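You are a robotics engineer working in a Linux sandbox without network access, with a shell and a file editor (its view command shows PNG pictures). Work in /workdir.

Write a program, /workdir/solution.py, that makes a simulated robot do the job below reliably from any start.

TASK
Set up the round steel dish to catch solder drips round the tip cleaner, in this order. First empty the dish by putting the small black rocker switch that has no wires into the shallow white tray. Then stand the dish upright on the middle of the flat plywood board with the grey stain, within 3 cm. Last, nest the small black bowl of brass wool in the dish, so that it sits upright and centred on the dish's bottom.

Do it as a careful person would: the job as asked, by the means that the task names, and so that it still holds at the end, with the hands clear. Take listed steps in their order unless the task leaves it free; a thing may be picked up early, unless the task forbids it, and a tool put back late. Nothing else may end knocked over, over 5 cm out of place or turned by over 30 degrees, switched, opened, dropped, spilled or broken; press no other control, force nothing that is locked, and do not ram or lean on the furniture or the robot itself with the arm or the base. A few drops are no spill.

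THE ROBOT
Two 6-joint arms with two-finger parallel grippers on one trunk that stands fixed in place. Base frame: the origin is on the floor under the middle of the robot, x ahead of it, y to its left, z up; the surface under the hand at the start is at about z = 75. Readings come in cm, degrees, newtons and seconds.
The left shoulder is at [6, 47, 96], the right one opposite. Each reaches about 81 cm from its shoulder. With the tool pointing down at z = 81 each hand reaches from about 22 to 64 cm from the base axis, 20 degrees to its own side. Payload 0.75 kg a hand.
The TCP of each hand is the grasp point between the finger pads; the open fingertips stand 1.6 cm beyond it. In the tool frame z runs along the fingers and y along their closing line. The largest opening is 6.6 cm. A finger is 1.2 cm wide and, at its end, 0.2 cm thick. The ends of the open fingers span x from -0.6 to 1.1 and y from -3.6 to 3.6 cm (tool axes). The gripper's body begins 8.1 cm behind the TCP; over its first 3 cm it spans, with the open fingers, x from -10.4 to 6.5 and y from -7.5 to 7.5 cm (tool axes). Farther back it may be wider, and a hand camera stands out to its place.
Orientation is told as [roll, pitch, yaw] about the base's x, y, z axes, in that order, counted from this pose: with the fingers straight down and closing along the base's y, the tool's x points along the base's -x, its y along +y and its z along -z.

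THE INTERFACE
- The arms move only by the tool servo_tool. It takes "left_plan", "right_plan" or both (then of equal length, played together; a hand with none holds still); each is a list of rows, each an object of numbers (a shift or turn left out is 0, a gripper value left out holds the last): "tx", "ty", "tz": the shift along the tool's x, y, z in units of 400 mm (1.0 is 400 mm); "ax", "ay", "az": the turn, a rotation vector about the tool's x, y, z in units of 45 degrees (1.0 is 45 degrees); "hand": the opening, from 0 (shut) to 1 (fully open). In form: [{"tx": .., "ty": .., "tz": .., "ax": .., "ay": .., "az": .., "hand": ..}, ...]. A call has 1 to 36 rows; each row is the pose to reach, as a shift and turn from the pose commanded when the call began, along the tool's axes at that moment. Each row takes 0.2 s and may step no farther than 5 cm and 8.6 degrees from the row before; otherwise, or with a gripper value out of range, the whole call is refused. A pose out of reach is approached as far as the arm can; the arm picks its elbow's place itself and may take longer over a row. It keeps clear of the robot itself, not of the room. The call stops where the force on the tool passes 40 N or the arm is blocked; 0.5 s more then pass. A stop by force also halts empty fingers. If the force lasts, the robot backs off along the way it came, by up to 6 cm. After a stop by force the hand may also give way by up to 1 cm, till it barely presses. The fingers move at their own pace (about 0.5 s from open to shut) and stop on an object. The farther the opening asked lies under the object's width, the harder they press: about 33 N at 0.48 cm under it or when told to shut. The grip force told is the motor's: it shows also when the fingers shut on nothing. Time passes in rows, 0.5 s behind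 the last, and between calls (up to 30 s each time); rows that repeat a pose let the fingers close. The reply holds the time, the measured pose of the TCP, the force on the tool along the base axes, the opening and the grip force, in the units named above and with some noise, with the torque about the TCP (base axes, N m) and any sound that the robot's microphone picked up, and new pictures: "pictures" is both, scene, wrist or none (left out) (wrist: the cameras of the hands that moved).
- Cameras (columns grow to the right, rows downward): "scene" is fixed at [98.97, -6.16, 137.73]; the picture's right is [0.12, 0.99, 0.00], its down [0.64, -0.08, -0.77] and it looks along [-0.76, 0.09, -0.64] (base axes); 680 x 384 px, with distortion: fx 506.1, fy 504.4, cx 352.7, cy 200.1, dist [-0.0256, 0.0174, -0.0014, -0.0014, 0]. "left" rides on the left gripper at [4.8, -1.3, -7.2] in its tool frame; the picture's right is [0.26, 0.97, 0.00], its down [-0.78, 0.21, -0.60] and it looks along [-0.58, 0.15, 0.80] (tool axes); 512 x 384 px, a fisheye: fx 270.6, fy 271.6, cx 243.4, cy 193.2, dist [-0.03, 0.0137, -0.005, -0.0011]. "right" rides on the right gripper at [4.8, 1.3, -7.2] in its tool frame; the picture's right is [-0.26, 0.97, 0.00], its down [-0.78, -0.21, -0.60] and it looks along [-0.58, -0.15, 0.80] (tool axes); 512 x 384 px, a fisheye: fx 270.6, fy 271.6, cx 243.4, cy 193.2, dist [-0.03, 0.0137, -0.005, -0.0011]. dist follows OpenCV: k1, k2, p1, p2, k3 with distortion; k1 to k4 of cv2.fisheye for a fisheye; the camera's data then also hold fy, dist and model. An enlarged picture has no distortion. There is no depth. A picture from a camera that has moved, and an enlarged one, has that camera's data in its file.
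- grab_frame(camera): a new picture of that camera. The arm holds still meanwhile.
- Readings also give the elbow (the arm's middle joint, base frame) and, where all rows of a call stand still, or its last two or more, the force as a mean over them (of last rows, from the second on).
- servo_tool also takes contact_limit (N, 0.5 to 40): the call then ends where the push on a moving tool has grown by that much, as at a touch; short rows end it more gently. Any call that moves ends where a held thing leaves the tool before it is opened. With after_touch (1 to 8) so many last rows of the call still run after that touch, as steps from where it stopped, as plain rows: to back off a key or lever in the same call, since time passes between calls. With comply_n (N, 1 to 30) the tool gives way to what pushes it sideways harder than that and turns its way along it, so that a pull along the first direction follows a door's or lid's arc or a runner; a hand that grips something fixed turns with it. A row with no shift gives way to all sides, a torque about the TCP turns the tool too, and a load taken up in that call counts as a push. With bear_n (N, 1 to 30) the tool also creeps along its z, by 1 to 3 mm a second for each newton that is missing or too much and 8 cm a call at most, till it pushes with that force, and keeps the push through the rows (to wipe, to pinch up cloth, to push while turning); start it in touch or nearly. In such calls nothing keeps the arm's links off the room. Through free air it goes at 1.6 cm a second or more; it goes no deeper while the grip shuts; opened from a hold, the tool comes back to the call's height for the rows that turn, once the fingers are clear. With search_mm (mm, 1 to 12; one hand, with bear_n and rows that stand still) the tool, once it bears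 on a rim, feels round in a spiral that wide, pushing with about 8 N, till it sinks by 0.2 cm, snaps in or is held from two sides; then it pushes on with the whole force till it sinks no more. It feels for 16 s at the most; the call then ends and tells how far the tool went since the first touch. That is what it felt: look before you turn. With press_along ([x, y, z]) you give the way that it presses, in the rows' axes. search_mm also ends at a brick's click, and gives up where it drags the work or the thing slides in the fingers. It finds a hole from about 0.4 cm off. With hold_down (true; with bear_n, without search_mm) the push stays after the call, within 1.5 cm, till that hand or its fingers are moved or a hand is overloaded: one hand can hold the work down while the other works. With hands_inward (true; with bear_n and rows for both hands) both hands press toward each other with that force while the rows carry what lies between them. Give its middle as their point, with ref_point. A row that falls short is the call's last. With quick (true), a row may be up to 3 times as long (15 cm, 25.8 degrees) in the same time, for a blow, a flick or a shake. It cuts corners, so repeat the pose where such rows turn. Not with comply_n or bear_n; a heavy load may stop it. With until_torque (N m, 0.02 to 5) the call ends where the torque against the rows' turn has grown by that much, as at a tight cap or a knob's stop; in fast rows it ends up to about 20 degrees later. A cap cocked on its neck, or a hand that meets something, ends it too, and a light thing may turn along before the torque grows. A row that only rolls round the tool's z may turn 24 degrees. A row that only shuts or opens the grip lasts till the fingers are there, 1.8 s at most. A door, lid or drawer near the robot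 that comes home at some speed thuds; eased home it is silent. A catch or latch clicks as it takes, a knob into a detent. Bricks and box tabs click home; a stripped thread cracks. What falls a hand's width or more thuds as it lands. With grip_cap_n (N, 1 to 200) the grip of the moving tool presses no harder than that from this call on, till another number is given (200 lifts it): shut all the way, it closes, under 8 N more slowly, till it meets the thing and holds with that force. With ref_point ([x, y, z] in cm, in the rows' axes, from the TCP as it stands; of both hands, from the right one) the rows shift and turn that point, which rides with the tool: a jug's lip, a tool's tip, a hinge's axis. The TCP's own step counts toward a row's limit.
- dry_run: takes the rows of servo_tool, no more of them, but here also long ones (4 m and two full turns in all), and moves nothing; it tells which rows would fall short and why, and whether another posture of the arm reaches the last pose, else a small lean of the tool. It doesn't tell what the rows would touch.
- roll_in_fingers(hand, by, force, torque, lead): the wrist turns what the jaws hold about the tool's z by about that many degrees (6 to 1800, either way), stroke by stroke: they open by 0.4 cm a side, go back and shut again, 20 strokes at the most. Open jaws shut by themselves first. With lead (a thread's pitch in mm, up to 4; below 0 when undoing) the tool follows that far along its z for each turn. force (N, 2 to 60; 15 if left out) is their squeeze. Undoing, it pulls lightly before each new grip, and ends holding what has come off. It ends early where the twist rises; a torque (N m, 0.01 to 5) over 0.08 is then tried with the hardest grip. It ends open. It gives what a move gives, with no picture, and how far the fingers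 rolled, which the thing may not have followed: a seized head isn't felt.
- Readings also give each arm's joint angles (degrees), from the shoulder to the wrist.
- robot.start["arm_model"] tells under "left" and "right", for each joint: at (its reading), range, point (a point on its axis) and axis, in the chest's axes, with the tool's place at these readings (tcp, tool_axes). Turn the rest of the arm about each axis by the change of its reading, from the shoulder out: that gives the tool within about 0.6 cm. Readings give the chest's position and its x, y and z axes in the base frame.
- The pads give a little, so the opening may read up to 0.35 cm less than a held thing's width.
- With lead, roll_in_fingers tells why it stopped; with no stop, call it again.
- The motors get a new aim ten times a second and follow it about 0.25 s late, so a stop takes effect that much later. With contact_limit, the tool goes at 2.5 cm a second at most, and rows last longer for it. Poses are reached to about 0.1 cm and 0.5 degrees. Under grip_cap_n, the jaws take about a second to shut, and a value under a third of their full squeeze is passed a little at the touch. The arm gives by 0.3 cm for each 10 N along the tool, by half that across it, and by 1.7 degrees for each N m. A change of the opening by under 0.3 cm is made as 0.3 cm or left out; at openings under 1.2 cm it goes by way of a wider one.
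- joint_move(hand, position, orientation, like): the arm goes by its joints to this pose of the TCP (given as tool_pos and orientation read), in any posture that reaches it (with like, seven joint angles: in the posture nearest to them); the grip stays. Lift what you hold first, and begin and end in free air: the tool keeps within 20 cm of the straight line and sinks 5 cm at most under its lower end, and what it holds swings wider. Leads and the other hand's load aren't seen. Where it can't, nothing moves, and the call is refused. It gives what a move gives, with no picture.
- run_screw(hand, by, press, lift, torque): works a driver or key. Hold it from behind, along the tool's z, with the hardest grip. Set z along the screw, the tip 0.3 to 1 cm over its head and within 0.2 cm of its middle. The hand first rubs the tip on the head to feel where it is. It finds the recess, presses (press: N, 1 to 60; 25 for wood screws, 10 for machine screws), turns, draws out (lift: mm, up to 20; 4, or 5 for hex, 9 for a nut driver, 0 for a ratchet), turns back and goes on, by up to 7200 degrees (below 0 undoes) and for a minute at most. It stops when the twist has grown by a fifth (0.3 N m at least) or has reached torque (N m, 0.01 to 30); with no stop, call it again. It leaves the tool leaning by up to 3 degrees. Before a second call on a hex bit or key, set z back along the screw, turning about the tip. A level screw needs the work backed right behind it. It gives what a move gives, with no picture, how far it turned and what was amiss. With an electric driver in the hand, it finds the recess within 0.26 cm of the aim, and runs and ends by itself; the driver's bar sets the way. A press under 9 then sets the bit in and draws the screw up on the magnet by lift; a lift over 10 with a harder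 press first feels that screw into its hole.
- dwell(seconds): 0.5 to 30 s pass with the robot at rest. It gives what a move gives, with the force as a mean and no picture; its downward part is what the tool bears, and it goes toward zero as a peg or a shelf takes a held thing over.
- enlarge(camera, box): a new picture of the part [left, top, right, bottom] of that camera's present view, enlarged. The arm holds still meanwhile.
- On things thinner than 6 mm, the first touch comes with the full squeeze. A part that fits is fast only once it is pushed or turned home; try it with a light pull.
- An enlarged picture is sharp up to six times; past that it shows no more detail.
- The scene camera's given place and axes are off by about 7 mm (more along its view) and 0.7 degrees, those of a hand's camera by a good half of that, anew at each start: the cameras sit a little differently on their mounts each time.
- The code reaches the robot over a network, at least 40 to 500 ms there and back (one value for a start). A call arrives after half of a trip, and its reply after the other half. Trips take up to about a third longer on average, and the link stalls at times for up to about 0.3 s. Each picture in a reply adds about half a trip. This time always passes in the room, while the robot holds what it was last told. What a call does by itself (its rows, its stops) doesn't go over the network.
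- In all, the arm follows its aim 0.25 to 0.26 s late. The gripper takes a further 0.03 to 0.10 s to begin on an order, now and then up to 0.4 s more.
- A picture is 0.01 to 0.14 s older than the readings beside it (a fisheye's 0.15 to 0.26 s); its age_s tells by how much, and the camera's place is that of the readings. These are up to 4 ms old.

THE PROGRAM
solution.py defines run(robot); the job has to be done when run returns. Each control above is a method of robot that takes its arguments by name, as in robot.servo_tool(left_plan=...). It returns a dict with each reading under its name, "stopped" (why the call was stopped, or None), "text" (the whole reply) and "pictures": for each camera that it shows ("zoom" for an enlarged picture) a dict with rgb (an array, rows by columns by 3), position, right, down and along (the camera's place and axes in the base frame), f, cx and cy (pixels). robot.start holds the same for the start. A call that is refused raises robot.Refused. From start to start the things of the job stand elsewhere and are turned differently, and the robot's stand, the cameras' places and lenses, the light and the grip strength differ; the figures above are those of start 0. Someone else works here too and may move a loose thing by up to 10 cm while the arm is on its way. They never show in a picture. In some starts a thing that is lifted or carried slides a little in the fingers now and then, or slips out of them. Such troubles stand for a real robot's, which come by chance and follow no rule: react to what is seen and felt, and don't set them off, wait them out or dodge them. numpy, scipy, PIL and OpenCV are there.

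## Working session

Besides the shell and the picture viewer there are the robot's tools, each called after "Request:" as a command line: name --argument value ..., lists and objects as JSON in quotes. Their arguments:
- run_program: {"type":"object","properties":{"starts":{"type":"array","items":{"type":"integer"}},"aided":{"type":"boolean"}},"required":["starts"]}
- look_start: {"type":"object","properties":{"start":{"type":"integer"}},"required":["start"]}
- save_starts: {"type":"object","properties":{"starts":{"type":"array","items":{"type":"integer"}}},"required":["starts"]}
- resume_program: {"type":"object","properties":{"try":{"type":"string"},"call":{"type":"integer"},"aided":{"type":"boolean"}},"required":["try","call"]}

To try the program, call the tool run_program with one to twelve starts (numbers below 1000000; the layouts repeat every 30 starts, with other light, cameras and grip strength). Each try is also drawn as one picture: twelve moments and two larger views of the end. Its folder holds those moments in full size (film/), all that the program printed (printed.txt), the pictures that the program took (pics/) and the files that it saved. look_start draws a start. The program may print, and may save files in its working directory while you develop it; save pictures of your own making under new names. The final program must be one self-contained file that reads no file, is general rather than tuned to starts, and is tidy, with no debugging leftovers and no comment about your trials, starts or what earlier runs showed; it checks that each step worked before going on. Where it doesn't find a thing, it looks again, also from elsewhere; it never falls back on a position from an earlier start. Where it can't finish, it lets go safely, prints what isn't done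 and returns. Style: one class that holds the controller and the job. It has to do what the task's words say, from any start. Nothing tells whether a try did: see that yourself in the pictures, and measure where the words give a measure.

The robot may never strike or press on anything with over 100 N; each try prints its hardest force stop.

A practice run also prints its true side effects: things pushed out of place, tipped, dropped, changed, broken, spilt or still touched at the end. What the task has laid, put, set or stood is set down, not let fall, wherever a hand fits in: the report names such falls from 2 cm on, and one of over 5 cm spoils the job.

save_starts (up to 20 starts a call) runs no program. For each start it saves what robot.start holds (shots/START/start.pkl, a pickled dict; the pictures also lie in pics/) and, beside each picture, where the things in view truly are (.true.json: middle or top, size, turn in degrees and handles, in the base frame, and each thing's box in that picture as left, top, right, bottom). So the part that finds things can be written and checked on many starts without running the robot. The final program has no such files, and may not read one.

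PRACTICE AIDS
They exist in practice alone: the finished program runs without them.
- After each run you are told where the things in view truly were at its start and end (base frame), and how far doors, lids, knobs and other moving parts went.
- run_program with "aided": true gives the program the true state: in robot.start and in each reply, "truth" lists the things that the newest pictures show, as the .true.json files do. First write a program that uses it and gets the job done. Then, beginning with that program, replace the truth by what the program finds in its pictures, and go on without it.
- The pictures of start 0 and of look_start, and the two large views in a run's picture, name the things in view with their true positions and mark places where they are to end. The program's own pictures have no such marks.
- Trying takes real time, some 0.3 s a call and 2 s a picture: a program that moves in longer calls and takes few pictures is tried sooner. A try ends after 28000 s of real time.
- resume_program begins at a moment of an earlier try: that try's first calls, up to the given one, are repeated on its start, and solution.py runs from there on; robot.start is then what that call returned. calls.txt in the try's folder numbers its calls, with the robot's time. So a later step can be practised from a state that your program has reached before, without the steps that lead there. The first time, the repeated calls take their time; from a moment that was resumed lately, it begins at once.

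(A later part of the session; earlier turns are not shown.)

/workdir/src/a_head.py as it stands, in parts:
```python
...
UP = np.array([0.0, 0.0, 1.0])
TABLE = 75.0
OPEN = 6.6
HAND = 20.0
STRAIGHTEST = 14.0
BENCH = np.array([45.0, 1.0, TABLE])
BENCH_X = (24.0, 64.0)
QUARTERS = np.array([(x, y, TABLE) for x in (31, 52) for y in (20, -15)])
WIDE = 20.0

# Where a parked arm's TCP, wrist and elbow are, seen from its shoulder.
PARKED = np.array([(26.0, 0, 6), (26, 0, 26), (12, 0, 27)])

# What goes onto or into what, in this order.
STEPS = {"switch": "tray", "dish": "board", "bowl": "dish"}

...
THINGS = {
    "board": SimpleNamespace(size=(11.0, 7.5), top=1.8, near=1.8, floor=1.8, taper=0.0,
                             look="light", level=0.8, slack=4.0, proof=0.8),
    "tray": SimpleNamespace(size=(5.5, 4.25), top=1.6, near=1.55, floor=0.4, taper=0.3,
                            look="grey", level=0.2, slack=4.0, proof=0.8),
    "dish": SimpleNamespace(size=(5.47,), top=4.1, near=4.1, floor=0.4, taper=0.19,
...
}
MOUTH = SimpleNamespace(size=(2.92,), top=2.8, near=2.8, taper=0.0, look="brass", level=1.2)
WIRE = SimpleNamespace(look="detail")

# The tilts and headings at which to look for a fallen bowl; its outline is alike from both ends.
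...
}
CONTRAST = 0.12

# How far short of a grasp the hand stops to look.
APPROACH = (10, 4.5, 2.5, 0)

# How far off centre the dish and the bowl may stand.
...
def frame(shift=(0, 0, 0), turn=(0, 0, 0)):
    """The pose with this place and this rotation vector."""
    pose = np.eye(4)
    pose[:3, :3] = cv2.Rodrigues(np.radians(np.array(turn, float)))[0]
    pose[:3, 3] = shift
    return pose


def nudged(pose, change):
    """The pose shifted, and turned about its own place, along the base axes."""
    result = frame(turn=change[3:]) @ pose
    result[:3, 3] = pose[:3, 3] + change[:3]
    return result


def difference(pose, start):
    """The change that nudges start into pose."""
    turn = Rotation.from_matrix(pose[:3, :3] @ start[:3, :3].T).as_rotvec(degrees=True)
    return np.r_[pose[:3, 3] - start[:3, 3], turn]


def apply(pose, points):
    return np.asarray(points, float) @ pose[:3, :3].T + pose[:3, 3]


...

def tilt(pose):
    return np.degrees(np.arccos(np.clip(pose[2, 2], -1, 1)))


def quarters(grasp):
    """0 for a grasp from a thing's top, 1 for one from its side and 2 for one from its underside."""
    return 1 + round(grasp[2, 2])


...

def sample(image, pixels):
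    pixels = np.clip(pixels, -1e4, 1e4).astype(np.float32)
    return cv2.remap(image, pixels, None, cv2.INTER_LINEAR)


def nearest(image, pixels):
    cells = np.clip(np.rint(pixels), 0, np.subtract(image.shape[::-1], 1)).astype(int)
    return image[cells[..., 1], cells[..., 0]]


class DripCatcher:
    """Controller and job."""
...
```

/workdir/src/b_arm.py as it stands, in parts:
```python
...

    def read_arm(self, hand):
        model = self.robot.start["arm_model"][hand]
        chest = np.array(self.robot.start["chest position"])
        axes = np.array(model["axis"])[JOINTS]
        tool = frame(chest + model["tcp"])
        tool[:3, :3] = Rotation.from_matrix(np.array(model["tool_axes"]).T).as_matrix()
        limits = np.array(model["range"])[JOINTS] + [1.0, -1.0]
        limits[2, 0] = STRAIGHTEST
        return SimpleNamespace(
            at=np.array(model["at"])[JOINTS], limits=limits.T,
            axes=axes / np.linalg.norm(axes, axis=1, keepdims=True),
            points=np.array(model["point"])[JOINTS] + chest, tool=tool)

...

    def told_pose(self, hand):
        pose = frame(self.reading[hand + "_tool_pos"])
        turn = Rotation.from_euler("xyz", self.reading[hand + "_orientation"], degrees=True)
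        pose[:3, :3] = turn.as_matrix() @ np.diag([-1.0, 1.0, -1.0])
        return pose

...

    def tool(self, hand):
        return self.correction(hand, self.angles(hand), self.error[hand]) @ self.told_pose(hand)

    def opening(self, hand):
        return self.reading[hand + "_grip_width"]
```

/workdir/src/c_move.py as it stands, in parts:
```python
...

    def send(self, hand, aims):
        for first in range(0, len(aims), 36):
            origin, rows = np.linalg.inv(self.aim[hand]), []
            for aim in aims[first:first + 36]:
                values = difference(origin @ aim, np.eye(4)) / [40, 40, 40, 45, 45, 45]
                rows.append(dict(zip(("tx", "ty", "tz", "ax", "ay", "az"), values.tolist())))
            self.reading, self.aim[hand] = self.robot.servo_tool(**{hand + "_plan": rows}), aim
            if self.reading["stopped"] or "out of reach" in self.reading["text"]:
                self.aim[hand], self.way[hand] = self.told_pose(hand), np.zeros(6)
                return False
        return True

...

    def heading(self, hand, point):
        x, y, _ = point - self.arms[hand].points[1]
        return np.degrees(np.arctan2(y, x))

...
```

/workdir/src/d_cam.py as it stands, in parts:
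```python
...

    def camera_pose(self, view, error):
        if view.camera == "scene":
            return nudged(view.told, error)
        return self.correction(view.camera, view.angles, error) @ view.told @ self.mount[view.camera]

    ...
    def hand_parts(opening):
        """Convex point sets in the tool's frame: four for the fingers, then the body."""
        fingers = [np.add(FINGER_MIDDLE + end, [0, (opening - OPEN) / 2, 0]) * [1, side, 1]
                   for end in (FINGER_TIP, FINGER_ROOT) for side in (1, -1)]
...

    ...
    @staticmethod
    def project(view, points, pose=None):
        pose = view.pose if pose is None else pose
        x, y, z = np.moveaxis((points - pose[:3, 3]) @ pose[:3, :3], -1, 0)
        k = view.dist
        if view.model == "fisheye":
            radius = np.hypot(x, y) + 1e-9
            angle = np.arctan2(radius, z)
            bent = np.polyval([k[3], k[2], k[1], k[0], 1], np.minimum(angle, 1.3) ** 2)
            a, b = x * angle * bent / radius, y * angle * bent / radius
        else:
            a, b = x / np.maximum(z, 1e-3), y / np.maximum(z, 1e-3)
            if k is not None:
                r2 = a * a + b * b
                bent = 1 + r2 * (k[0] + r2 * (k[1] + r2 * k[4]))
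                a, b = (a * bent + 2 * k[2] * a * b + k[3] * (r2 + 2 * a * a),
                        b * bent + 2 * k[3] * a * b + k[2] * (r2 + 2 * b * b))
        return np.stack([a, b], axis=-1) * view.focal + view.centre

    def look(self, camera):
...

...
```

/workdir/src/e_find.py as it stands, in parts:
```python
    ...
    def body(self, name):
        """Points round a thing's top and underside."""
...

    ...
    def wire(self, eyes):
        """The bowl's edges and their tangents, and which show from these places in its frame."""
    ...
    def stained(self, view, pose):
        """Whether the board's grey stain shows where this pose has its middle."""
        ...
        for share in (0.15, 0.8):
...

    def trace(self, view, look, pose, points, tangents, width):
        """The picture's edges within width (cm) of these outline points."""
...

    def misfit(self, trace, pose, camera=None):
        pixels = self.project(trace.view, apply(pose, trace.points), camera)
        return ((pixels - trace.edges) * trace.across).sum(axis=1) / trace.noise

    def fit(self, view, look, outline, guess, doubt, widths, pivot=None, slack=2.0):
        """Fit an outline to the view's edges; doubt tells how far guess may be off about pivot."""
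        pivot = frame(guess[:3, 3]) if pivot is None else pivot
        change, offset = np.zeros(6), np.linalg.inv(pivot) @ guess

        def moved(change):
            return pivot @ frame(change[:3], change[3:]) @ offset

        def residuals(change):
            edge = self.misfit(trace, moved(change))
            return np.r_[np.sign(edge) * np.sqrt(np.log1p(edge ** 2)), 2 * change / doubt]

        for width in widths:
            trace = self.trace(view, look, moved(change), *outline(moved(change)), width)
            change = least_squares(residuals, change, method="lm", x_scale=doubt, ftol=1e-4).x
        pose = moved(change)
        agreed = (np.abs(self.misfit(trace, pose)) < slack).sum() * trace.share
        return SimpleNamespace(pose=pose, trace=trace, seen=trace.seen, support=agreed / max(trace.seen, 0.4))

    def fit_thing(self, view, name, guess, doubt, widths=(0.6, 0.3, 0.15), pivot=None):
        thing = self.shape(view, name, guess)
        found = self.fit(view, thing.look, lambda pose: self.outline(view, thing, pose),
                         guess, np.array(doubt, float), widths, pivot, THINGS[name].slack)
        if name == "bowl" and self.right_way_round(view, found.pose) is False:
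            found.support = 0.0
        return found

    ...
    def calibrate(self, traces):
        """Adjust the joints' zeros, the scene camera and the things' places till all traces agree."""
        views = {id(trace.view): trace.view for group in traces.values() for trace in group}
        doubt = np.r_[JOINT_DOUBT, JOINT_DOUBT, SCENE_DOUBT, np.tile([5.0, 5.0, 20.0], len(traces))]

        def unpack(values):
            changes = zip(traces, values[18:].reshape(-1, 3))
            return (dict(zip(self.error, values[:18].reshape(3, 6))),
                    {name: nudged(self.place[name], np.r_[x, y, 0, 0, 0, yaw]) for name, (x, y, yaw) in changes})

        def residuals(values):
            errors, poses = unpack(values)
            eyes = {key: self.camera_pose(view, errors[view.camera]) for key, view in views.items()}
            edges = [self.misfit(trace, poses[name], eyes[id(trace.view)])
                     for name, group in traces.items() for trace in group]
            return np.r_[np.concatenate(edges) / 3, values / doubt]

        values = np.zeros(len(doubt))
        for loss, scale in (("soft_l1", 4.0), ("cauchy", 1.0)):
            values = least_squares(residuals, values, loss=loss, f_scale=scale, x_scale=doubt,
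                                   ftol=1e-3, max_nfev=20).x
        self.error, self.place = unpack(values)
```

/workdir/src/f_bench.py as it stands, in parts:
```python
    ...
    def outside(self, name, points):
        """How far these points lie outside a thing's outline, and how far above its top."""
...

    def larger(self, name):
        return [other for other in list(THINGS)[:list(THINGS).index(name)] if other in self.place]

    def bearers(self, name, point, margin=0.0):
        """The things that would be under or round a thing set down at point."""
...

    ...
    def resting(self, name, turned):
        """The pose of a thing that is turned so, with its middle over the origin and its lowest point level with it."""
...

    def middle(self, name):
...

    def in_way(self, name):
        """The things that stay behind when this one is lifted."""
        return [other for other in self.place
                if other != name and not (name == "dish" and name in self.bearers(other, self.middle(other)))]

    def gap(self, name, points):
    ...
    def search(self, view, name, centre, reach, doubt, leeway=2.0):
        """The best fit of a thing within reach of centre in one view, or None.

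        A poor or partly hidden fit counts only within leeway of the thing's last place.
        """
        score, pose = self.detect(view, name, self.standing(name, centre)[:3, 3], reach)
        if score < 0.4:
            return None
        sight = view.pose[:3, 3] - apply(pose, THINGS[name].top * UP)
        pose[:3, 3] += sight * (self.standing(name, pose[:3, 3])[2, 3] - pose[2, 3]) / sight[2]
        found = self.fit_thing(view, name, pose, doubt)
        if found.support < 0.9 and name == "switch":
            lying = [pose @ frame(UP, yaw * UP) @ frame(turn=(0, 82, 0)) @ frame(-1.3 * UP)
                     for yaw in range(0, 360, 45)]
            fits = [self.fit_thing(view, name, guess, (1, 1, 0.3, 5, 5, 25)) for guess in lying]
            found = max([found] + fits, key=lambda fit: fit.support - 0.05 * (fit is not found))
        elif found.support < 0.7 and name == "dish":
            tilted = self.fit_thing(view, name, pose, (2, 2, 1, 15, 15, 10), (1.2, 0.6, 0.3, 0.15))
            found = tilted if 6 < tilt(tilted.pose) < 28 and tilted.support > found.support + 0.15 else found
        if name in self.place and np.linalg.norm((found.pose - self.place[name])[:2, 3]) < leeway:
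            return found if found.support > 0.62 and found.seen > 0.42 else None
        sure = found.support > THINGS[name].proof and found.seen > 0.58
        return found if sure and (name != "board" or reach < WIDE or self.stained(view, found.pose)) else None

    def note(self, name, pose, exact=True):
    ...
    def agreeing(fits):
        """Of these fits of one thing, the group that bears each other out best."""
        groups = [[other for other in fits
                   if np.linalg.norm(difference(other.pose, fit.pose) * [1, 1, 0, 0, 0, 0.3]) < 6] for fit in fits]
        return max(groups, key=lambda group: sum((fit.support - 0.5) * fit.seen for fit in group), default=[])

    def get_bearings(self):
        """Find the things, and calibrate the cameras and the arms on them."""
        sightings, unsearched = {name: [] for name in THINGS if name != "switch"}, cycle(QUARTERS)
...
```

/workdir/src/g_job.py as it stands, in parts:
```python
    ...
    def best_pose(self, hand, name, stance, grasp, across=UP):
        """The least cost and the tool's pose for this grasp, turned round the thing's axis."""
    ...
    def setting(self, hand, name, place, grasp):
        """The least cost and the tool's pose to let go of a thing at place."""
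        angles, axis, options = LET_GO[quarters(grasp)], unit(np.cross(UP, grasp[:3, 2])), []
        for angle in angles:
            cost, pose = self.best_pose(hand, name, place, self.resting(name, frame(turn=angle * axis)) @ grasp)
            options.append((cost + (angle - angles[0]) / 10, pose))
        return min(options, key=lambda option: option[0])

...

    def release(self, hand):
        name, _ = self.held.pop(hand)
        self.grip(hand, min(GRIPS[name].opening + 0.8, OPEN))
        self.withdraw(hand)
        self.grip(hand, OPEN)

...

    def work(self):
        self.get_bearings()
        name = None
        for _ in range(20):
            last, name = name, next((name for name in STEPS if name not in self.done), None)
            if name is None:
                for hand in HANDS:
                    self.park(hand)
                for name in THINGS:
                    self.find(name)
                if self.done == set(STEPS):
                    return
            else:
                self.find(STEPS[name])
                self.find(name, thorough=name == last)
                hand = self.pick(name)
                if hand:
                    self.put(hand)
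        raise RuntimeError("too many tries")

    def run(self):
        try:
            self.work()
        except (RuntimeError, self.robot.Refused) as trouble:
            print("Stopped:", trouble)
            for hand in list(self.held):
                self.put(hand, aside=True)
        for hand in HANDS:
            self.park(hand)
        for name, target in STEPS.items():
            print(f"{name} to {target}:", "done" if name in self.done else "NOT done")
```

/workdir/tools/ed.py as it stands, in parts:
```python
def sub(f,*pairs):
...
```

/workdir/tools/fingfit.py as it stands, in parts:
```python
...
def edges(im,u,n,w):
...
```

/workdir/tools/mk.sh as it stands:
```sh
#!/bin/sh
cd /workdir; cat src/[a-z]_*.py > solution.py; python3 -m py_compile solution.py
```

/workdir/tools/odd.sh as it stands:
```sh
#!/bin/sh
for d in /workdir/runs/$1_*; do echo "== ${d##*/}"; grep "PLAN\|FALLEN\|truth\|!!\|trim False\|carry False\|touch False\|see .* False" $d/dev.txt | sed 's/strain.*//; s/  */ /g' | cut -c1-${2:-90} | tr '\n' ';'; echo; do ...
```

```bash
cd /workdir && sh tools/odd.sh 036 80; echo; grep -v "move \|trim True" runs/036_start73/dev.txt | cut -c1-175 | sed -n 42,125p
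```

```text
== 036_start62
 [29|12] PLAN switch left q 0 lean 12 ; ## truth switch [36.0, 21.9, 79.0] -> [35.9, 22.0, 76.5] tilt 0; [59|22] PLAN dish left q 0 lean 12 ; ## truth dish [33.5, -4.0, 80.3] -> [33.2, -4.4, 78.8] tilt 0; [96|33] PLAN bowl right q 0 lean 12 ; ## truth dish [33.2, -4.4, 78.8] -> [33.3, -4.8, 78.8] tilt 0; ## truth bowl [33.5, -4.2, 83.8] -> [33.3, -4.8, 78.6] tilt 0;
== 036_start65
 [29|12] PLAN switch right q 0 lean 28 ; ## truth switch [36.9, 11.1, 78.7] -> [36.8, 11.5, 76.5] tilt 0; [66|22] PLAN dish left q 0 lean 16 ; ## truth board [33.4, -8.0, 75.9] -> [35.6, -10.1, 75.9] tilt 0; ## truth dish [35.2, -9.8, 80.1] -> [35.4, -10.4, 78.8] tilt 0; [103|32] PLAN bowl right q 0 lean 0 ; ## truth bowl [35.7, -10.4, 83.5] -> [35.5, -10.4, 78.6] tilt 0;
== 036_start66
 [29|12] PLAN switch right q 0 lean 28 ; ## truth switch [36.2, 7.9, 78.7] -> [36.1, 8.3, 76.5] tilt 0; [60|22] PLAN dish right q 0 lean 19 ; ## truth dish [34.0, -11.8, 80.3] -> [34.1, -11.6, 78.8] tilt 0; [100|38] PLAN bowl right q 0 lean 4 ; ## truth bowl [54.8, -21.6, 76.4] -> [55.6, -15.4, 76.4] tilt 0; [107|40] see right bowl False 0.00/1.00 0.95/0.57; [116|44] FALLEN True [ 55.96 -15.64 75.16] tilt 0 [-0. -0.] off [ 0.36 -0.24 0.; [116|44] PLAN bowl right q 0 lean 12 ; ## truth bowl [34.4, -11.8, 83.3] -> [34.3, -11.6, 78.6] tilt 0;
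== 036_start67
 [29|12] PLAN switch left q 0 lean 20 ; ## truth switch [36.7, 17.8, 79.0] -> [36.5, 17.8, 76.5] tilt 0; [64|22] PLAN dish left q 0 lean 14 ; [84|28] carry False [33.86 -5.77 81.88] err [ 8.69 8.09 3.73 2.32 -0.42 5.59] q; ## truth dish [52.4, 5.3, 77.5] -> [45.5, -1.0, 78.0] tilt 15; [88|30] PLAN dish left q 0 lean 16 ; ## truth dish [32.6, -11.4, 80.4] -> [32.5, -11.4, 78.8] tilt 0; [121|41] PLAN bowl right q 0 lean 12 ; ## truth bowl [33.1, -11.5, 83.4] -> [32.5, -11.4, 78.6] tilt 0;
== 036_start68
 [29|12] PLAN switch left q 0 lean 20 ; ## truth switch [38.7, 18.2, 79.3] -> [38.9, 18.8, 76.5] tilt 0; [62|22] PLAN dish left q 0 lean 12 ; ## truth dish [35.0, -6.6, 79.6] -> [34.9, -6.9, 78.8] tilt 0; [101|33] PLAN bowl right q 0 lean 16 ; ## truth bowl [35.0, -6.9, 83.2] -> [35.2, -6.7, 78.6] tilt 0;
== 036_start69
 [29|12] PLAN switch left q 0 lean 28 ; ## truth switch [43.8, 19.0, 79.3] -> [43.6, 18.8, 76.5] tilt 0; [60|22] PLAN dish left q 0 lean 19 ; ## truth dish [38.6, -8.8, 80.1] -> [38.2, -9.0, 78.8] tilt 0; [90|33] PLAN bowl right q 0 lean 12 ; ## truth bowl [38.6, -9.0, 83.6] -> [38.3, -8.9, 78.6] tilt 0;
== 036_start70
 [29|12] PLAN switch left q 0 lean 12 ; ## truth switch [30.0, 27.8, 79.1] -> [29.8, 27.6, 76.5] tilt 0; [63|22] PLAN dish left q 0 lean 12 ; ## truth dish [32.9, -5.7, 79.3] -> [32.7, -6.1, 78.8] tilt 0; [100|33] PLAN bowl right q 0 lean 16 ; ## truth bowl [48.7, -3.1, 76.4] -> [51.8, -9.0, 76.4] tilt 0; [115|39] FALLEN True [52.18 -8.87 75.06] tilt 0 [0. 0.] off [0.38 0.13 0.06] tr; [115|39] PLAN bowl right q 0 lean 12 ; ## truth bowl [32.9, -5.9, 83.5] -> [32.8, -5.9, 78.6] tilt 0;
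== 036_start71
 [29|12] PLAN switch left q 0 lean 28 ; ## truth switch [37.9, 15.4, 79.5] -> [37.8, 15.4, 76.5] tilt 0; [67|22] PLAN dish left q 0 lean 16 ; ## truth dish [33.1, -11.2, 80.5] -> [32.9, -11.3, 78.8] tilt 0; [99|33] PLAN bowl right q 0 lean 0 ; [118|37] carry False [ 47.87 -22.66 77.98] err [-0.45 -0.28 7.46 -0.57 0.9 -0.3; ## truth bowl [47.9, -23.2, 76.4] -> [45.4, -25.0, 76.4] tilt 0; [126|41] FALLEN True [ 45.38 -24.76 75.27] tilt 0 [-0. 0.] off [-0.02 0.24 0.27; [126|41] PLAN bowl right q 0 lean 0 ; ## truth bowl [33.0, -11.5, 83.0] -> [33.0, -11.3, 78.6] tilt 0;
== 036_start72
 [29|12] PLAN switch left q 0 lean 20 ; ## truth switch [35.1, 13.5, 78.9] -> [35.1, 13.6, 76.5] tilt 0; [60|22] PLAN dish left q 0 lean 23 ; ## truth dish [37.0, -12.6, 80.0] -> [36.9, -12.9, 78.8] tilt 0; [98|36] FALLEN True [55.53 -9.93 75.11] tilt 0 [-0. -0.] off [0.43 0.17 0.11] t; [98|36] PLAN bowl right q 0 lean 16 ; ## truth bowl [37.6, -12.9, 83.9] -> [37.0, -12.6, 78.6] tilt 0;
== 036_start73
 [29|12] PLAN switch left q 0 lean 28 ; ## truth switch [41.1, 18.7, 79.2] -> [41.2, 18.5, 76.5] tilt 0; [57|22] PLAN dish left q 0 lean 19 ; ## truth dish [38.9, -6.9, 79.8] -> [38.7, -7.0, 78.8] tilt 0; [91|33] PLAN bowl right q 0 lean 24 ; [116|39] carry False [39.06 -7.07 80.76] err [12.55 -1.85 5.04 0.68 -1.5 -9.15]; ## truth bowl [60.2, -9.7, 78.8] -> [55.2, -9.0, 76.4] tilt 0; [124|43] FALLEN True [55.49 -8.9 75.1 ] tilt 0 [-0. -0.] off [0.29 0.1 0.1 ] tr; [124|43] PLAN bowl right q 0 lean 20 ; [141|49] carry False [39.08 -7.08 80.74] err [ 6.82 -0.81 5.15 -0.09 -0.37 -4.7; ## truth bowl [55.2, -9.0, 78.6] -> [47.5, -7.6, 78.2] tilt 0; [149|53] FALLEN True [48.35 -7.28 77.41] tilt 0 [-0. 0.] off [0.85 0.32 0.61] t; [149|53] PLAN bowl right q 0 lean 8 ; [165|56] trim False 6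 err [-0.09 0.03 -0.44 0.3 0.61 -0.17] q [44. 51. 61. -1. ; [166|57] see right board False 0.36/0.30; [175|61] FALLEN True [48. -7.54 76.9 ] tilt 0 [-0. 0.] off [0.5 0.06 0.1 ] true; [175|61] PLAN bowl right q 0 lean 8 ; ## truth bowl [39.0, -6.9, 83.6] -> [38.7, -6.9, 78.6] tilt 0;
== 036_start74
 [29|12] PLAN switch left q 0 lean 20 ; ## truth switch [32.1, 20.8, 78.9] -> [31.9, 20.7, 76.5] tilt 0; [58|22] PLAN dish left q 0 lean 12 ; ## truth dish [33.5, -2.6, 79.8] -> [33.4, -2.9, 78.8] tilt 0; [91|33] PLAN bowl right q 0 lean 8 ; ## truth bowl [33.7, -2.7, 83.6] -> [33.3, -2.8, 78.6] tilt 0;
== 036_start75
 [29|12] PLAN switch left q 0 lean 20 ; ## truth switch [43.0, 20.5, 79.2] -> [42.9, 20.4, 76.5] tilt 0; [63|22] PLAN dish left q 0 lean 12 ; ## truth dish [38.3, -3.6, 79.3] -> [38.3, -4.0, 78.8] tilt 0; [100|34] PLAN bowl right q 0 lean 20 ; ## truth bowl [38.4, -4.1, 83.4] -> [38.3, -4.1, 78.6] tilt 0;

  [72|26] grip left 0 200 -> 0.28 26.9
  [73|26] carry True [56.95  9.98 78.72] err [-0.09  0.23  2.11  0.43  0.25  0.37] q [38. 55. 53. -8. 56. 60.] F [4.6, -4.5, -8.7] w 0.23
  [74|27] hold dish 0.94/0.46 slid [-0.16  0.68  0.26 -4.9  -0.14  0.01] tilt 4.6 off [0.37 0.03 0.08] true tilt 5
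  [75|28] see scene board True 1.00/0.71 [39.14 -6.84 75.  ] tilt 0  off [0.34 0.07 0.  ] true tilt 0
  [77|28] carry True [40.57 -2.11 80.41] err [ 0.3  -0.02  1.33 -0.16 -0.41  0.06] q [53. 45. 70.  5. 43. 34.] F [13.2, -17.5, -7.5] w 0.22
  [78|29] hold dish 0.97/0.44 slid [ 0.22  0.02  0.19 -0.54  1.53  0.16] tilt 1.2 off [ 0.4  -0.05  0.14] true tilt 1
  [78|29] see left board None 0.31/0.12
  [79|30] see scene board True 1.00/0.57 [39.16 -6.88 75.  ] tilt 0  off [ 0.36  0.02 -0.  ] true tilt 0
  [85|30] touch True 0.65(-8) 0.31(4) 0.14(5) 0.11(9) 0.10(6) err [ 0.01 -0.14  0.1  -0.59 -0.06  0.26] q [54. 45. 73.  5. 39. 34.] F [3.5, -8.0, 6.4] w 0.22
  [86|30] grip left 3.4000000000000004 200 -> 3.43 0.2
  [88|30] grip left 6.6 200 -> 6.6 0.1
   ## truth dish [38.9, -6.9, 79.8] -> [38.7, -7.0, 78.8] tilt 0
  [89|31] see left board True 0.77/0.55 [39.27 -6.99 75.  ] tilt 0  off [ 0.47 -0.09  0.  ] true tilt 0
  [89|31] see left dish True 1.00/0.68 [39.09 -7.03 76.97] tilt 0  off [ 0.39 -0.03  0.22] true tilt 0
  [89|31] DONE dish [-0.19 -0.04  1.96]
  [90|32] see scene dish True 1.00/0.71 [39.3  -6.87 76.97] tilt 0  off [0.6  0.13 0.22] true tilt 0
  [91|33] see scene bowl True 0.86/1.00 [60.43 -9.7  75.  ] tilt 0  off [0.33 0.1  0.  ] true tilt 0
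  [91|33] PLAN bowl right q 0 lean 24 strain 1.9 gap 1.80 0.8s
  [94|34] see right bowl True 1.00/1.00 [60.42 -9.77 75.12] tilt 0  off [0.32 0.03 0.12] true tilt 0
  [95|34] grip right 6.6 200 -> 6.6 0.0
  [103|35] see right bowl True 0.97/1.00 [60.37 -9.81 75.14] tilt 0  off [ 0.27 -0.01  0.14] true tilt 0
  [106|36] see right bowl True 0.97/1.00 [60.35 -9.79 75.15] tilt 0  off [0.25 0.01 0.15] true tilt 0
  [108|37] see right bowl True 1.00/0.83 [60.33 -9.8  75.14] tilt 0  off [ 0.23 -0.    0.14] true tilt 0
  [109|37] grip right 0 20 -> 6.1 17.9
  [110|37] carry True [60.18 -9.79 78.55] err [ 0.15  0.08  2.38 -0.03 -0.13  0.05] q [35. 59. 46. -1. 52.  4.] F [-3.4, -2.9, -9.7] w 6.07
  [111|38] hold bowl 1.00/0.74 slid [ 0.01  0.02 -0.01  0.32 -1.16 -0.32] tilt 1.3 off [0.21 0.04 0.14] true tilt 1
  [112|39] see scene dish True 0.99/1.00 [39.26 -6.84 76.97] tilt 0  off [0.56 0.16 0.22] true tilt 0
  [114|39] grip right 6.6 200 -> 6.59 0.2
  [116|39] grip right 6.6 200 -> 6.59 0.0
  [116|39] carry False [39.06 -7.07 80.76] err [12.55 -1.85  5.04  0.68 -1.5  -9.15] q [40. 39. 74. -1. 43.  3.] F [17.3, 14.4, -6.0] w 6.59
   ## truth bowl [60.2, -9.7, 78.8] -> [55.2, -9.0, 76.4] tilt 0
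  [117|40] see scene dish True 1.00/0.60 [39.27 -6.8  76.96] tilt 0  off [0.57 0.2  0.21] true tilt 0
  [124|43] FALLEN True [55.49 -8.9  75.1 ] tilt 0 [-0. -0.] off [0.29 0.1  0.1 ] true tilt 0 4.0s
  [124|43] PLAN bowl right q 0 lean 20 strain 0.1 gap 1.82 0.7s
  [126|44] see right bowl True 0.97/1.00 [55.45 -8.93 75.08] tilt 0  off [0.25 0.07 0.08] true tilt 0
  [127|44] grip right 6.6 200 -> 6.59 0.0
  [129|45] see right bowl True 0.97/1.00 [55.43 -8.98 75.14] tilt 0  off [0.23 0.02 0.14] true tilt 0
  [131|46] see right bowl True 0.99/1.00 [55.41 -8.99 75.15] tilt 0  off [0.21 0.01 0.15] true tilt 0
  [133|47] see right bowl True 0.98/0.82 [55.39 -9.   75.12] tilt 0  off [0.19 0.   0.12] true tilt 0
  [134|47] grip right 0 20 -> 6.05 17.7
  [135|47] carry True [55.48 -8.89 78.49] err [-0.04 -0.08  2.18 -0.16 -0.11  0.02] q [38. 52. 58. -0. 50.  2.] F [-0.2, -0.6, -8.8] w 6.05
  [136|48] hold bowl 0.98/0.74 slid [-0.06 -0.   -0.01  0.28 -0.39 -0.23] tilt 0.7 off [0.28 0.08 0.1 ] true tilt 0
  [137|49] see scene dish True 1.00/0.68 [39.26 -6.82 76.97] tilt 0  off [0.56 0.18 0.22] true tilt 0
  [140|49] grip right 6.6 200 -> 6.6 0.0
  [141|49] grip right 6.6 200 -> 6.6 0.0
  [141|49] carry False [39.08 -7.08 80.74] err [ 6.82 -0.81  5.15 -0.09 -0.37 -4.79] q [44. 34. 81. -0. 46.  3.] F [1.4, 0.4, -0.3] w 6.6
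   ## truth bowl [55.2, -9.0, 78.6] -> [47.5, -7.6, 78.2] tilt 0
  [142|50] see scene dish True 1.00/0.69 [39.35 -6.82 76.97] tilt 0  off [0.55 0.28 0.22] true tilt 0
  [149|53] FALLEN True [48.35 -7.28 77.41] tilt 0 [-0.  0.] off [0.85 0.32 0.61] true tilt 0 5.0s
  [149|53] PLAN bowl right q 0 lean 8 strain 0.1 gap 0.81 1.1s
  [151|54] see right board True 0.72/0.45 [39.09 -6.87 75.  ] tilt 0  off [ 0.29  0.03 -0.  ] true tilt 0
  [151|54] see right bowl True 0.92/1.00 [47.76 -7.57 76.95] tilt 0  off [0.26 0.03 0.15] true tilt 0
  [152|54] grip right 6.6 200 -> 6.6 0.0
  [156|55] see right board True 0.74/0.41 [39.09 -6.91 74.99] tilt 0  off [ 0.29 -0.01 -0.01] true tilt 0
  [156|55] see right bowl True 0.96/1.00 [47.77 -7.61 76.91] tilt 0  off [ 0.27 -0.01  0.11] true tilt 0
  [158|56] see right board True 0.62/0.39 [39.   -6.87 74.99] tilt 0  off [ 0.2   0.03 -0.01] true tilt 0
  [158|56] see right bowl True 0.96/1.00 [47.72 -7.65 76.86] tilt 0  off [ 0.22 -0.05  0.06] true tilt 0
  [165|56] trim False 6 err [-0.09  0.03 -0.44  0.3   0.61 -0.17] q [44. 51. 61. -1. 61. 14.] F [-7.2, -8.0, 3.6] w 6.6
  [166|57] see right board False 0.36/0.30
  [166|57] see right bowl True 0.88/0.79 [47.73 -7.66 76.89] tilt 0  off [ 0.23 -0.06  0.09] true tilt 0
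  [168|58] see scene dish True 1.00/0.50 [39.33 -6.82 76.96] tilt 0  off [0.53 0.28 0.21] true tilt 0
  [175|61] FALLEN True [48.   -7.54 76.9 ] tilt 0 [-0.  0.] off [0.5  0.06 0.1 ] true tilt 0 4.7s
  [175|61] PLAN bowl right q 0 lean 8 strain 0.1 gap 0.70 1.1s
  [177|62] see right board True 0.80/0.45 [39.11 -6.85 74.98] tilt 0  off [ 0.31  0.05 -0.02] true tilt 0
  [177|62] see right bowl True 0.94/1.00 [47.76 -7.58 76.99] tilt 0  off [0.26 0.02 0.19] true tilt 0
  [178|62] grip right 6.6 200 -> 6.6 0.1
  [181|63] see right board True 0.70/0.41 [39.1  -6.87 74.98] tilt 0  off [ 0.3   0.03 -0.02] true tilt 0
  [181|63] see right bowl True 0.96/1.00 [47.75 -7.62 76.96] tilt 0  off [ 0.25 -0.02  0.16] true tilt 0
  [183|64] see right board True 0.67/0.39 [39.08 -6.9  74.98] tilt 0  off [ 0.28 -0.   -0.02] true tilt 0
  [183|64] see right bowl True 0.94/1.00 [47.74 -7.64 76.91] tilt 0  off [ 0.24 -0.04  0.11] true tilt 0
  [185|65] see right board None 0.54/0.34
  [185|65] see right bowl True 0.85/0.82 [47.72 -7.61 76.9 ] tilt 0  off [ 0.22 -0.01  0.1 ] true tilt 0
  [186|65] grip right 0 20 -> 6.0 18.0
  [187|65] carry True [47.8  -7.56 79.95] err [-0.05 -0.29  4.91 -0.4   0.36 -0.05] q [44. 46. 59. -2. 68. 20.] F [-3.8, -3.1, -9.9] w 6.0
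  [188|66] hold bowl 0.94/0.72 slid [-0.08  0.04 -0.05  0.5  -0.76 -0.17] tilt 0.8 off [0.2  0.05 0.08] true tilt 0
  [189|67] see scene dish True 1.00/0.43 [39.35 -6.82 76.96] tilt 0  off [0.55 0.28 0.21] true tilt 0
  [190|67] carry True [39.15 -7.02 80.35] err [ 0.15  0.2   5.02  0.5  -0.53 -0.35] q [50. 35. 79.  0. 58.  3.] F [16.1, 18.3, -4.7] w 5.99
  [191|68] hold bowl 1.00/0.72 slid [ 0.07 -0.07  0.06  1.23  0.3  -0.35] tilt 1.4 off [0.24 0.02 0.11] true tilt 1
  [191|68] see right dish True 1.00/0.43 [39.   -7.01 76.74] tilt 0  off [ 0.2   0.09 -0.01] true tilt 0
  [199|68] touch True 0.73(5) 0.26(7) 0.23(8) 0.07(10) 0.00(11) -0.05(13) -0.16(12) err [ 0.12  0.17 -0.16  0.38 -0.12  0.06] q [50. 40. 82.  2. 51.  1.] F [-4.8, -7.0, 12.3] 
  [200|68] grip right 6.6 200 -> 6.6 0.1
  [202|68] grip right 6.6 200 -> 6.6 0.0
   ## truth bowl [39.0, -6.9, 83.6] -> [38.7, -6.9, 78.6] tilt 0
  [203|69] see right board True 0.84/0.57 [39.12 -6.83 74.97] tilt 0  off [ 0.32  0.07 -0.03] true tilt 0
```

View /workdir/runs/036_start73/film.png

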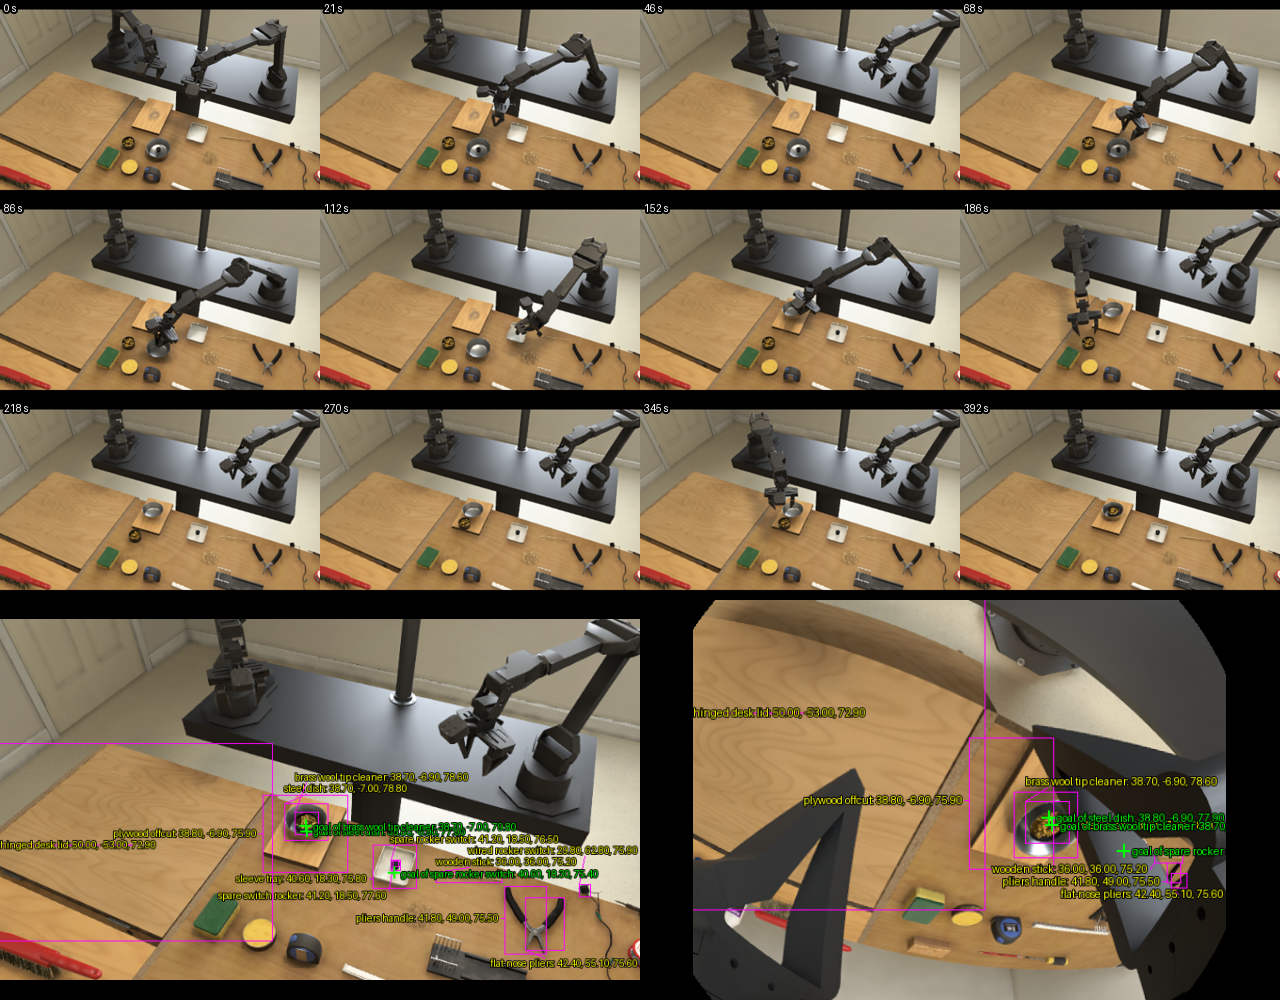

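```bash
cd /workdir && cat src/[a-y]_*.py > view/core.py && awk 'length>108 {print FILENAME":"FNR": "length": "$0}' src/[a-y]_*.py; python3 - <<'EOF'
import ast,re
s=open('/workdir/view/core.py').read(); t=ast.parse(s)
names=[n.name for n in ast.walk(t) if isinstance(n,ast.FunctionDef)]+[x.id for n in t.body if isinstance(n,ast.Assign) for x in n.targets]
for n in names:
    if len(re.findall(r'\b'+n+r'\b',s))<2: print('unused',n)
for f in ast.walk(t):
    if isinstance(f,ast.FunctionDef):
        st={x.id for x in ast.walk(f) if isinstance(x,ast.Name) and isinstance(x.ctx,ast.Store)}|{a.arg for a in f.args.args}
        ld={x.id for x in ast.walk(f) if isinstance(x,ast.Name) and isinstance(x.ctx,ast.Load)}
        if st-ld-{'_'}: print(f.name,st-ld)
print([f.name for f in ast.walk(t) if isinstance(f,ast.FunctionDef) and not ast.get_docstring(f)])
EOF
for f in src/[a-y]_*.py; do echo $f; head -1 $f | cut -c1-50; tail -2 $f | cat -A | cut -c1-40; done
```

```text
src/a_head.py:59: 113: FALLEN = [(tip, yaw) for tip, count in ((90, 32), (105, 24), (120, 24), (135, 18), (150, 12), (165, 6), (180, 1))
src/e_find.py:115: 110:             points, tangents, shown = self.wire(apply(np.linalg.inv(pose), view.pose[:3, 3] - spots[:, None]))
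src/e_find.py:122: 110:             score *= nearest(dark, self.project(view, apply(pose, inside) + spots[:, None])).mean(axis=1) ** 2
src/e_find.py:194: 110:         return SimpleNamespace(pose=pose, trace=trace, seen=trace.seen, support=agreed / max(trace.seen, 0.4))
src/e_find.py:235: 113:                     {name: nudged(self.place[name], np.r_[x, y, 0, 0, 0, yaw]) for name, (x, y, yaw) in changes})
src/f_bench.py:18: 112:         floors = [np.where(self.outside(other, points)[0] < 0, self.place[other][2, 3] + THINGS[other].floor, 0)
src/f_bench.py:27: 120:         """The pose of a thing that is turned so, with its middle over the origin and its lowest point level with it."""
src/f_bench.py:37: 110:                 if other != name and not (name == "dish" and name in self.bearers(other, self.middle(other)))]
src/f_bench.py:82: 109:             found = tilted if 6 < tilt(tilted.pose) < 28 and tilted.support > found.support + 0.15 else found
src/f_bench.py:86: 110:         return found if sure and (name != "board" or reach < WIDE or self.stained(view, found.pose)) else None
src/f_bench.py:129: 109:                     fits = [self.fit_thing(other, "bowl", pose, (0.4, 0.4, 0.4, 1, 1, 1)) for other in views]
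src/f_bench.py:161: 115:                    if np.linalg.norm(difference(other.pose, fit.pose) * [1, 1, 0, 0, 0, 0.3]) < 6] for fit in fits]
src/f_bench.py:162: 110:         return max(groups, key=lambda group: sum((fit.support - 0.5) * fit.seen for fit in group), default=[])
src/f_bench.py:170: 110:                 found = self.search(view, name, self.place[name][:3, 3], 6, doubt, leeway=6) if fits else None
src/g_job.py:46: 112:             cost, pose = self.best_pose(hand, name, place, self.resting(name, frame(turn=angle * axis)) @ grasp)
src/g_job.py:146: 112:         points = np.vstack(self.hand_parts(self.opening(hand)) + [apply(np.linalg.inv(grasp), self.body(name))])
src/g_job.py:158: 110:         """Lower the held thing in short steps till it bears. False if it is lost or stays well above goal."""
unused __init__
['apply', 'tilt', 'unit', 'sample', 'nearest', '__init__', 'read_arm', 'angles', 'told_pose', 'tool', 'opening', 'send', 'move', 'grip', 'heading', 'camera_pose', 'project', 'look', 'misfit', 'fit_thing', 'larger', 'middle', 'release', 'work', 'run', 'moved', 'residuals', 'unpack', 'residuals', 'record', 'pinches']
src/a_head.py
"""Set up the steel dish to catch solder drips rou
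        self.dropped = set()$
$
src/b_arm.py
    # --------------------------------------------
        return self.reading[hand + "_gri
$
src/c_move.py
    # --------------------------------------------
        self.move(hand, pointing(wrist, 
        return self.look(hand)$
src/d_cam.py
    # --------------------------------------------
        return self.make_view("scene", r
$
src/e_find.py
    # --------------------------------------------
$
$
src/f_bench.py
    # --------------------------------------------
        self.place["switch"] = self.stan
$
src/g_job.py
    # --------------------------------------------
        for name, target in STEPS.items(
            print(f"{name} to {target}:"
```

```bash
cd /workdir/tools && cp -r ../src ../src_old3 && python3 - <<'EOF'
from ed import *
sub('a_head.py',
'''FALLEN = [(tip, yaw) for tip, count in ((90, 32), (105, 24), (120, 24), (135, 18), (150, 12), (165, 6), (180, 1))
          for yaw in np.arange(0, 180 if tip == 90 else 360, 360 / count)]
''','''FALLEN = [(tip, yaw)
          for tip, count in ((90, 32), (105, 24), (120, 24), (135, 18), (150, 12), (165, 6), (180, 1))
          for yaw in np.arange(0, 180 if tip == 90 else 360, 360 / count)]
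''',
'''TABLE = 75.0
OPEN = 6.6
HAND = 20.0
STRAIGHTEST = 14.0
BENCH = np.array([45.0, 1.0, TABLE])
BENCH_X = (24.0, 64.0)
QUARTERS = np.array([(x, y, TABLE) for x in (31, 52) for y in (20, -15)])
WIDE = 20.0
''','''TABLE = 75.0

# The widest opening, the length from the wrist to the TCP and the elbow's least bend.
OPEN = 6.6
HAND = 20.0
STRAIGHTEST = 14.0

# The middle and the depth of the bench that the hands reach, the middles of its
# quarters and how far to look round each.
BENCH = np.array([45.0, 1.0, TABLE])
BENCH_X = (24.0, 64.0)
QUARTERS = np.array([(x, y, TABLE) for x in (31, 52) for y in (20, -15)])
WIDE = 20.0
''',
'''MOUTH = SimpleNamespace(size=(2.92,), top=2.8, near=2.8, taper=0.0, look="brass", level=1.2)
WIRE = SimpleNamespace(look="detail")
''','''
# The bowl also shows by its mouth, and at any tilt by the wire frame of its edges.
MOUTH = SimpleNamespace(size=(2.92,), top=2.8, near=2.8, taper=0.0, look="brass", level=1.2)
WIRE = SimpleNamespace(look="detail")

# The step in a colour measure that makes a clear edge.
CONTRAST = 0.12
''',
'''}
CONTRAST = 0.12

# How far short''','''}

# How far short''',
'''def apply(pose, points):
''','''def apply(pose, points):
    """These points of a pose's own frame in the frame that the pose is given in."""
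''',
'''def tilt(pose):
''','''def tilt(pose):
    """How far a pose is from upright."""
''',
'''def sample(image, pixels):
''','''def sample(image, pixels):
    """The image's interpolated values at these pixels; 0 outside it."""
''',
'''def nearest(image, pixels):
''','''def nearest(image, pixels):
    """The image's values at the pixels nearest to these."""
''',
'''def quarters(grasp):''','''def turns(grasp):''',
'''    """0 for a grasp from a thing's top, 1 for one from its side and 2 for one from its underside."""''',
'''    """Quarter turns from a thing's top to where it is grasped: 1 at its side, 2 at its underside."""''')
import re
s=open('/workdir/src/g_job.py').read(); open('/workdir/src/g_job.py','w').write(s.replace('quarters(grasp)','turns(grasp)'))
s=open('/workdir/src/z_dev.py').read(); open('/workdir/src/z_dev.py','w').write(s.replace('quarters(grasp)','turns(grasp)'))
sub('b_arm.py',
'''    def read_arm(self, hand):
''','''    def read_arm(self, hand):
        """An arm's six moving joints and its tool in the base frame."""
''',
'''    def told_pose(self, hand):
''','''    def told_pose(self, hand):
        """The tool's pose as the robot reads it."""
''',
'''    def tool(self, hand):
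''','''    def tool(self, hand):
        """The tool's calibrated pose."""
''')
sub('c_move.py',
'''    def send(self, hand, aims):
''','''    def send(self, hand, aims):
        """Command these poses, one a row. False if the arm is stopped or falls short."""
''',
'''    def heading(self, hand, point):
''','''    def heading(self, hand, point):
        """The direction of point as seen from an arm's shoulder."""
''',
'''        return self.look(hand)
''','''        return self.look(hand)

''')
sub('d_cam.py',
'''    def camera_pose(self, view, error):
''','''    def camera_pose(self, view, error):
        """Where a view's camera is if its pose, or its arm's joints, are off by error."""
''',
'''    def project(view, points, pose=None):
''','''    def project(view, points, pose=None):
        """The pixels at which these points show, with the camera at its own or at this pose."""
''')
sub('e_find.py',
'''            points, tangents, shown = self.wire(apply(np.linalg.inv(pose), view.pose[:3, 3] - spots[:, None]))
''','''            eyes = apply(np.linalg.inv(pose), view.pose[:3, 3] - spots[:, None])
            points, tangents, shown = self.wire(eyes)
''',
'''            score *= nearest(dark, self.project(view, apply(pose, inside) + spots[:, None])).mean(axis=1) ** 2
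''','''            covered = self.project(view, apply(pose, inside) + spots[:, None])
            score *= nearest(dark, covered).mean(axis=1) ** 2
''',
'''        agreed = (np.abs(self.misfit(trace, pose)) < slack).sum() * trace.share
        return SimpleNamespace(pose=pose, trace=trace, seen=trace.seen, support=agreed / max(trace.seen, 0.4))
''','''        support = (np.abs(self.misfit(trace, pose)) < slack).sum() * trace.share / max(trace.seen, 0.4)
        return SimpleNamespace(pose=pose, trace=trace, seen=trace.seen, support=support)
''',
'''        """Fit an outline to the view's edges; doubt tells how far guess may be off about pivot."""
''','''        """Fit an outline to the view's edges; doubt tells how far guess may be off about pivot.

        The result tells what share of the outline is seen, and what share of that supports the fit.
        """
''',
'''    def misfit(self, trace, pose, camera=None):
''','''    def misfit(self, trace, pose, camera=None):
        """How far a trace's edges lie from the outline at pose, in units of their noise."""
''',
'''widths=(0.6, 0.3, 0.15), pivot=None):
        thing =''','''widths=(0.6, 0.3, 0.15), pivot=None):
        """Fit a thing's outline near guess; a bowl that is the wrong way round has no support."""
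        thing =''',
'''            changes = zip(traces, values[18:].reshape(-1, 3))
            return (dict(zip(self.error, values[:18].reshape(3, 6))),
                    {name: nudged(self.place[name], np.r_[x, y, 0, 0, 0, yaw]) for name, (x, y, yaw) in changes})
''','''            poses = {name: nudged(self.place[name], np.r_[x, y, 0, 0, 0, yaw])
                     for name, (x, y, yaw) in zip(traces, values[18:].reshape(-1, 3))}
            return dict(zip(self.error, values[:18].reshape(3, 6))), poses
''',
'''        self.error, self.place = unpack(values)


''','''        self.error, self.place = unpack(values)

''')
sub('f_bench.py',
'''    def larger(self, name):
''','''    def larger(self, name):
        """The things found so far that this one could stand on or in."""
''',
'''        floors = [np.where(self.outside(other, points)[0] < 0, self.place[other][2, 3] + THINGS[other].floor, 0)
''','''        floors = [(self.outside(other, points)[0] < 0) * (self.place[other][2, 3] + THINGS[other].floor)
''',
'''        """The pose of a thing that is turned so, with its middle over the origin and its lowest point level with it."""
''','''        """The pose of a thing that is turned so and rests on the level with its middle over the origin."""
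''',
'''        return [other for other in self.place
                if other != name and not (name == "dish" and name in self.bearers(other, self.middle(other)))]
''','''        return [other for other in self.place if other != name
                and not (name == "dish" and name in self.bearers(other, self.middle(other)))]
''',
'''            found = tilted if 6 < tilt(tilted.pose) < 28 and tilted.support > found.support + 0.15 else found
''','''            if 6 < tilt(tilted.pose) < 28 and tilted.support > found.support + 0.15:
                found = tilted
''',
'''        sure = found.support > THINGS[name].proof and found.seen > 0.58
        return found if sure and (name != "board" or reach < WIDE or self.stained(view, found.pose)) else None
''','''        if name == "board" and reach >= WIDE and not self.stained(view, found.pose):
            return None
        return found if found.support > THINGS[name].proof and found.seen > 0.58 else None
''',
'''                    fits = [self.fit_thing(other, "bowl", pose, (0.4, 0.4, 0.4, 1, 1, 1)) for other in views]
''','''                    fits = [self.fit_thing(each, "bowl", pose, (0.4, 0.4, 0.4, 1, 1, 1)) for each in views]
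''',
'''        groups = [[other for other in fits
                   if np.linalg.norm(difference(other.pose, fit.pose) * [1, 1, 0, 0, 0, 0.3]) < 6] for fit in fits]
        return max(groups, key=lambda group: sum((fit.support - 0.5) * fit.seen for fit in group), default=[])
''','''        groups = [[other for other in fits
                   if np.linalg.norm(difference(other.pose, fit.pose) * [1, 1, 0, 0, 0, 0.3]) < 6]
                  for fit in fits]
        return max(groups, default=[],
                   key=lambda group: sum((fit.support - 0.5) * fit.seen for fit in group))
''',
'''                found = self.search(view, name, self.place[name][:3, 3], 6, doubt, leeway=6) if fits else None
''','''                found = fits and self.search(view, name, self.place[name][:3, 3], 6, doubt, leeway=6)
''')
sub('g_job.py',
'''            cost, pose = self.best_pose(hand, name, place, self.resting(name, frame(turn=angle * axis)) @ grasp)
''','''            tipped = self.resting(name, frame(turn=angle * axis))
            cost, pose = self.best_pose(hand, name, place, tipped @ grasp)
''',
'''        points = np.vstack(self.hand_parts(self.opening(hand)) + [apply(np.linalg.inv(grasp), self.body(name))])
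''','''        load = apply(np.linalg.inv(grasp), self.body(name))
        points = np.vstack(self.hand_parts(self.opening(hand)) + [load])
''',
'''        """Lower the held thing in short steps till it bears. False if it is lost or stays well above goal."""''',
'''        """Lower the held thing in short steps till it bears. False if it is lost or stays too high."""''',
'''    def release(self, hand):
''','''    def release(self, hand):
        """Let go, and open the fingers wide only when they are clear."""
''',
'''    def work(self):
''','''    def work(self):
        """Take the first step that isn't done, till a last look round finds all of them done."""
''',
'''    def run(self):
''','''    def run(self):
        """Do the job as far as it can be done, clear the hands away and report."""
''')
EOF
cd /workdir; cat > tools/final.sh <<'EOF'
#!/bin/sh
cd /workdir && { cat src/[a-y]_*.py; printf '\n\ndef run(robot):\n    DripCatcher(robot).run()\n'; } > solution.py && python3 -c "import ast;ast.parse(open('/workdir/solution.py').read())" && wc solution.py
EOF
sh tools/final.sh; awk 'length>108 {print FNR": "length": "$0}' solution.py; grep -n -B2 -A1 '# ------' solution.py | cut -c1-70; python3 -m pycodestyle --version 2>&1 | head -1; python3 -m pyflakes --version 2>&1 | head -1
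```

```text
 1200  7770 63615 solution.py
211-        self.dropped = set()
212-
213:    # ------------------------------------------------------------
214-
--
272-        return self.reading[hand + "_grip_width"]
273-
274:    # ------------------------------------------------------------
275-
--
396-        return self.look(hand)
397-
398:    # ------------------------------------------------------------
399-
--
496-        return self.make_view("scene", reply["pictures"]["zoom"])
497-
498:    # ------------------------------------------------------- find
499-
--
752-        self.error, self.place = unpack(values)
753-
754:    # ------------------------------------------------------------
755-
--
954-        self.place["switch"] = self.standing("switch", self.place[
955-
956:    # ------------------------------------------------------ picki
957-
--
1160-        self.check(hand, name)
1161-
1162:    # -----------------------------------------------------------
1163-
python3.13: No module named pycodestyle
python3.13: No module named pyflakes
```

```bash
cd /workdir && sh tools/mk.sh && tail -3 solution.py | cut -c1-60
```

```text
        _pk.dump((d.robot.start,d.log),open('log.pkl','wb'))
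        T=d.truth
        if len(T)==5: print('TRUE dish-board %.2f bowl-dish 
```

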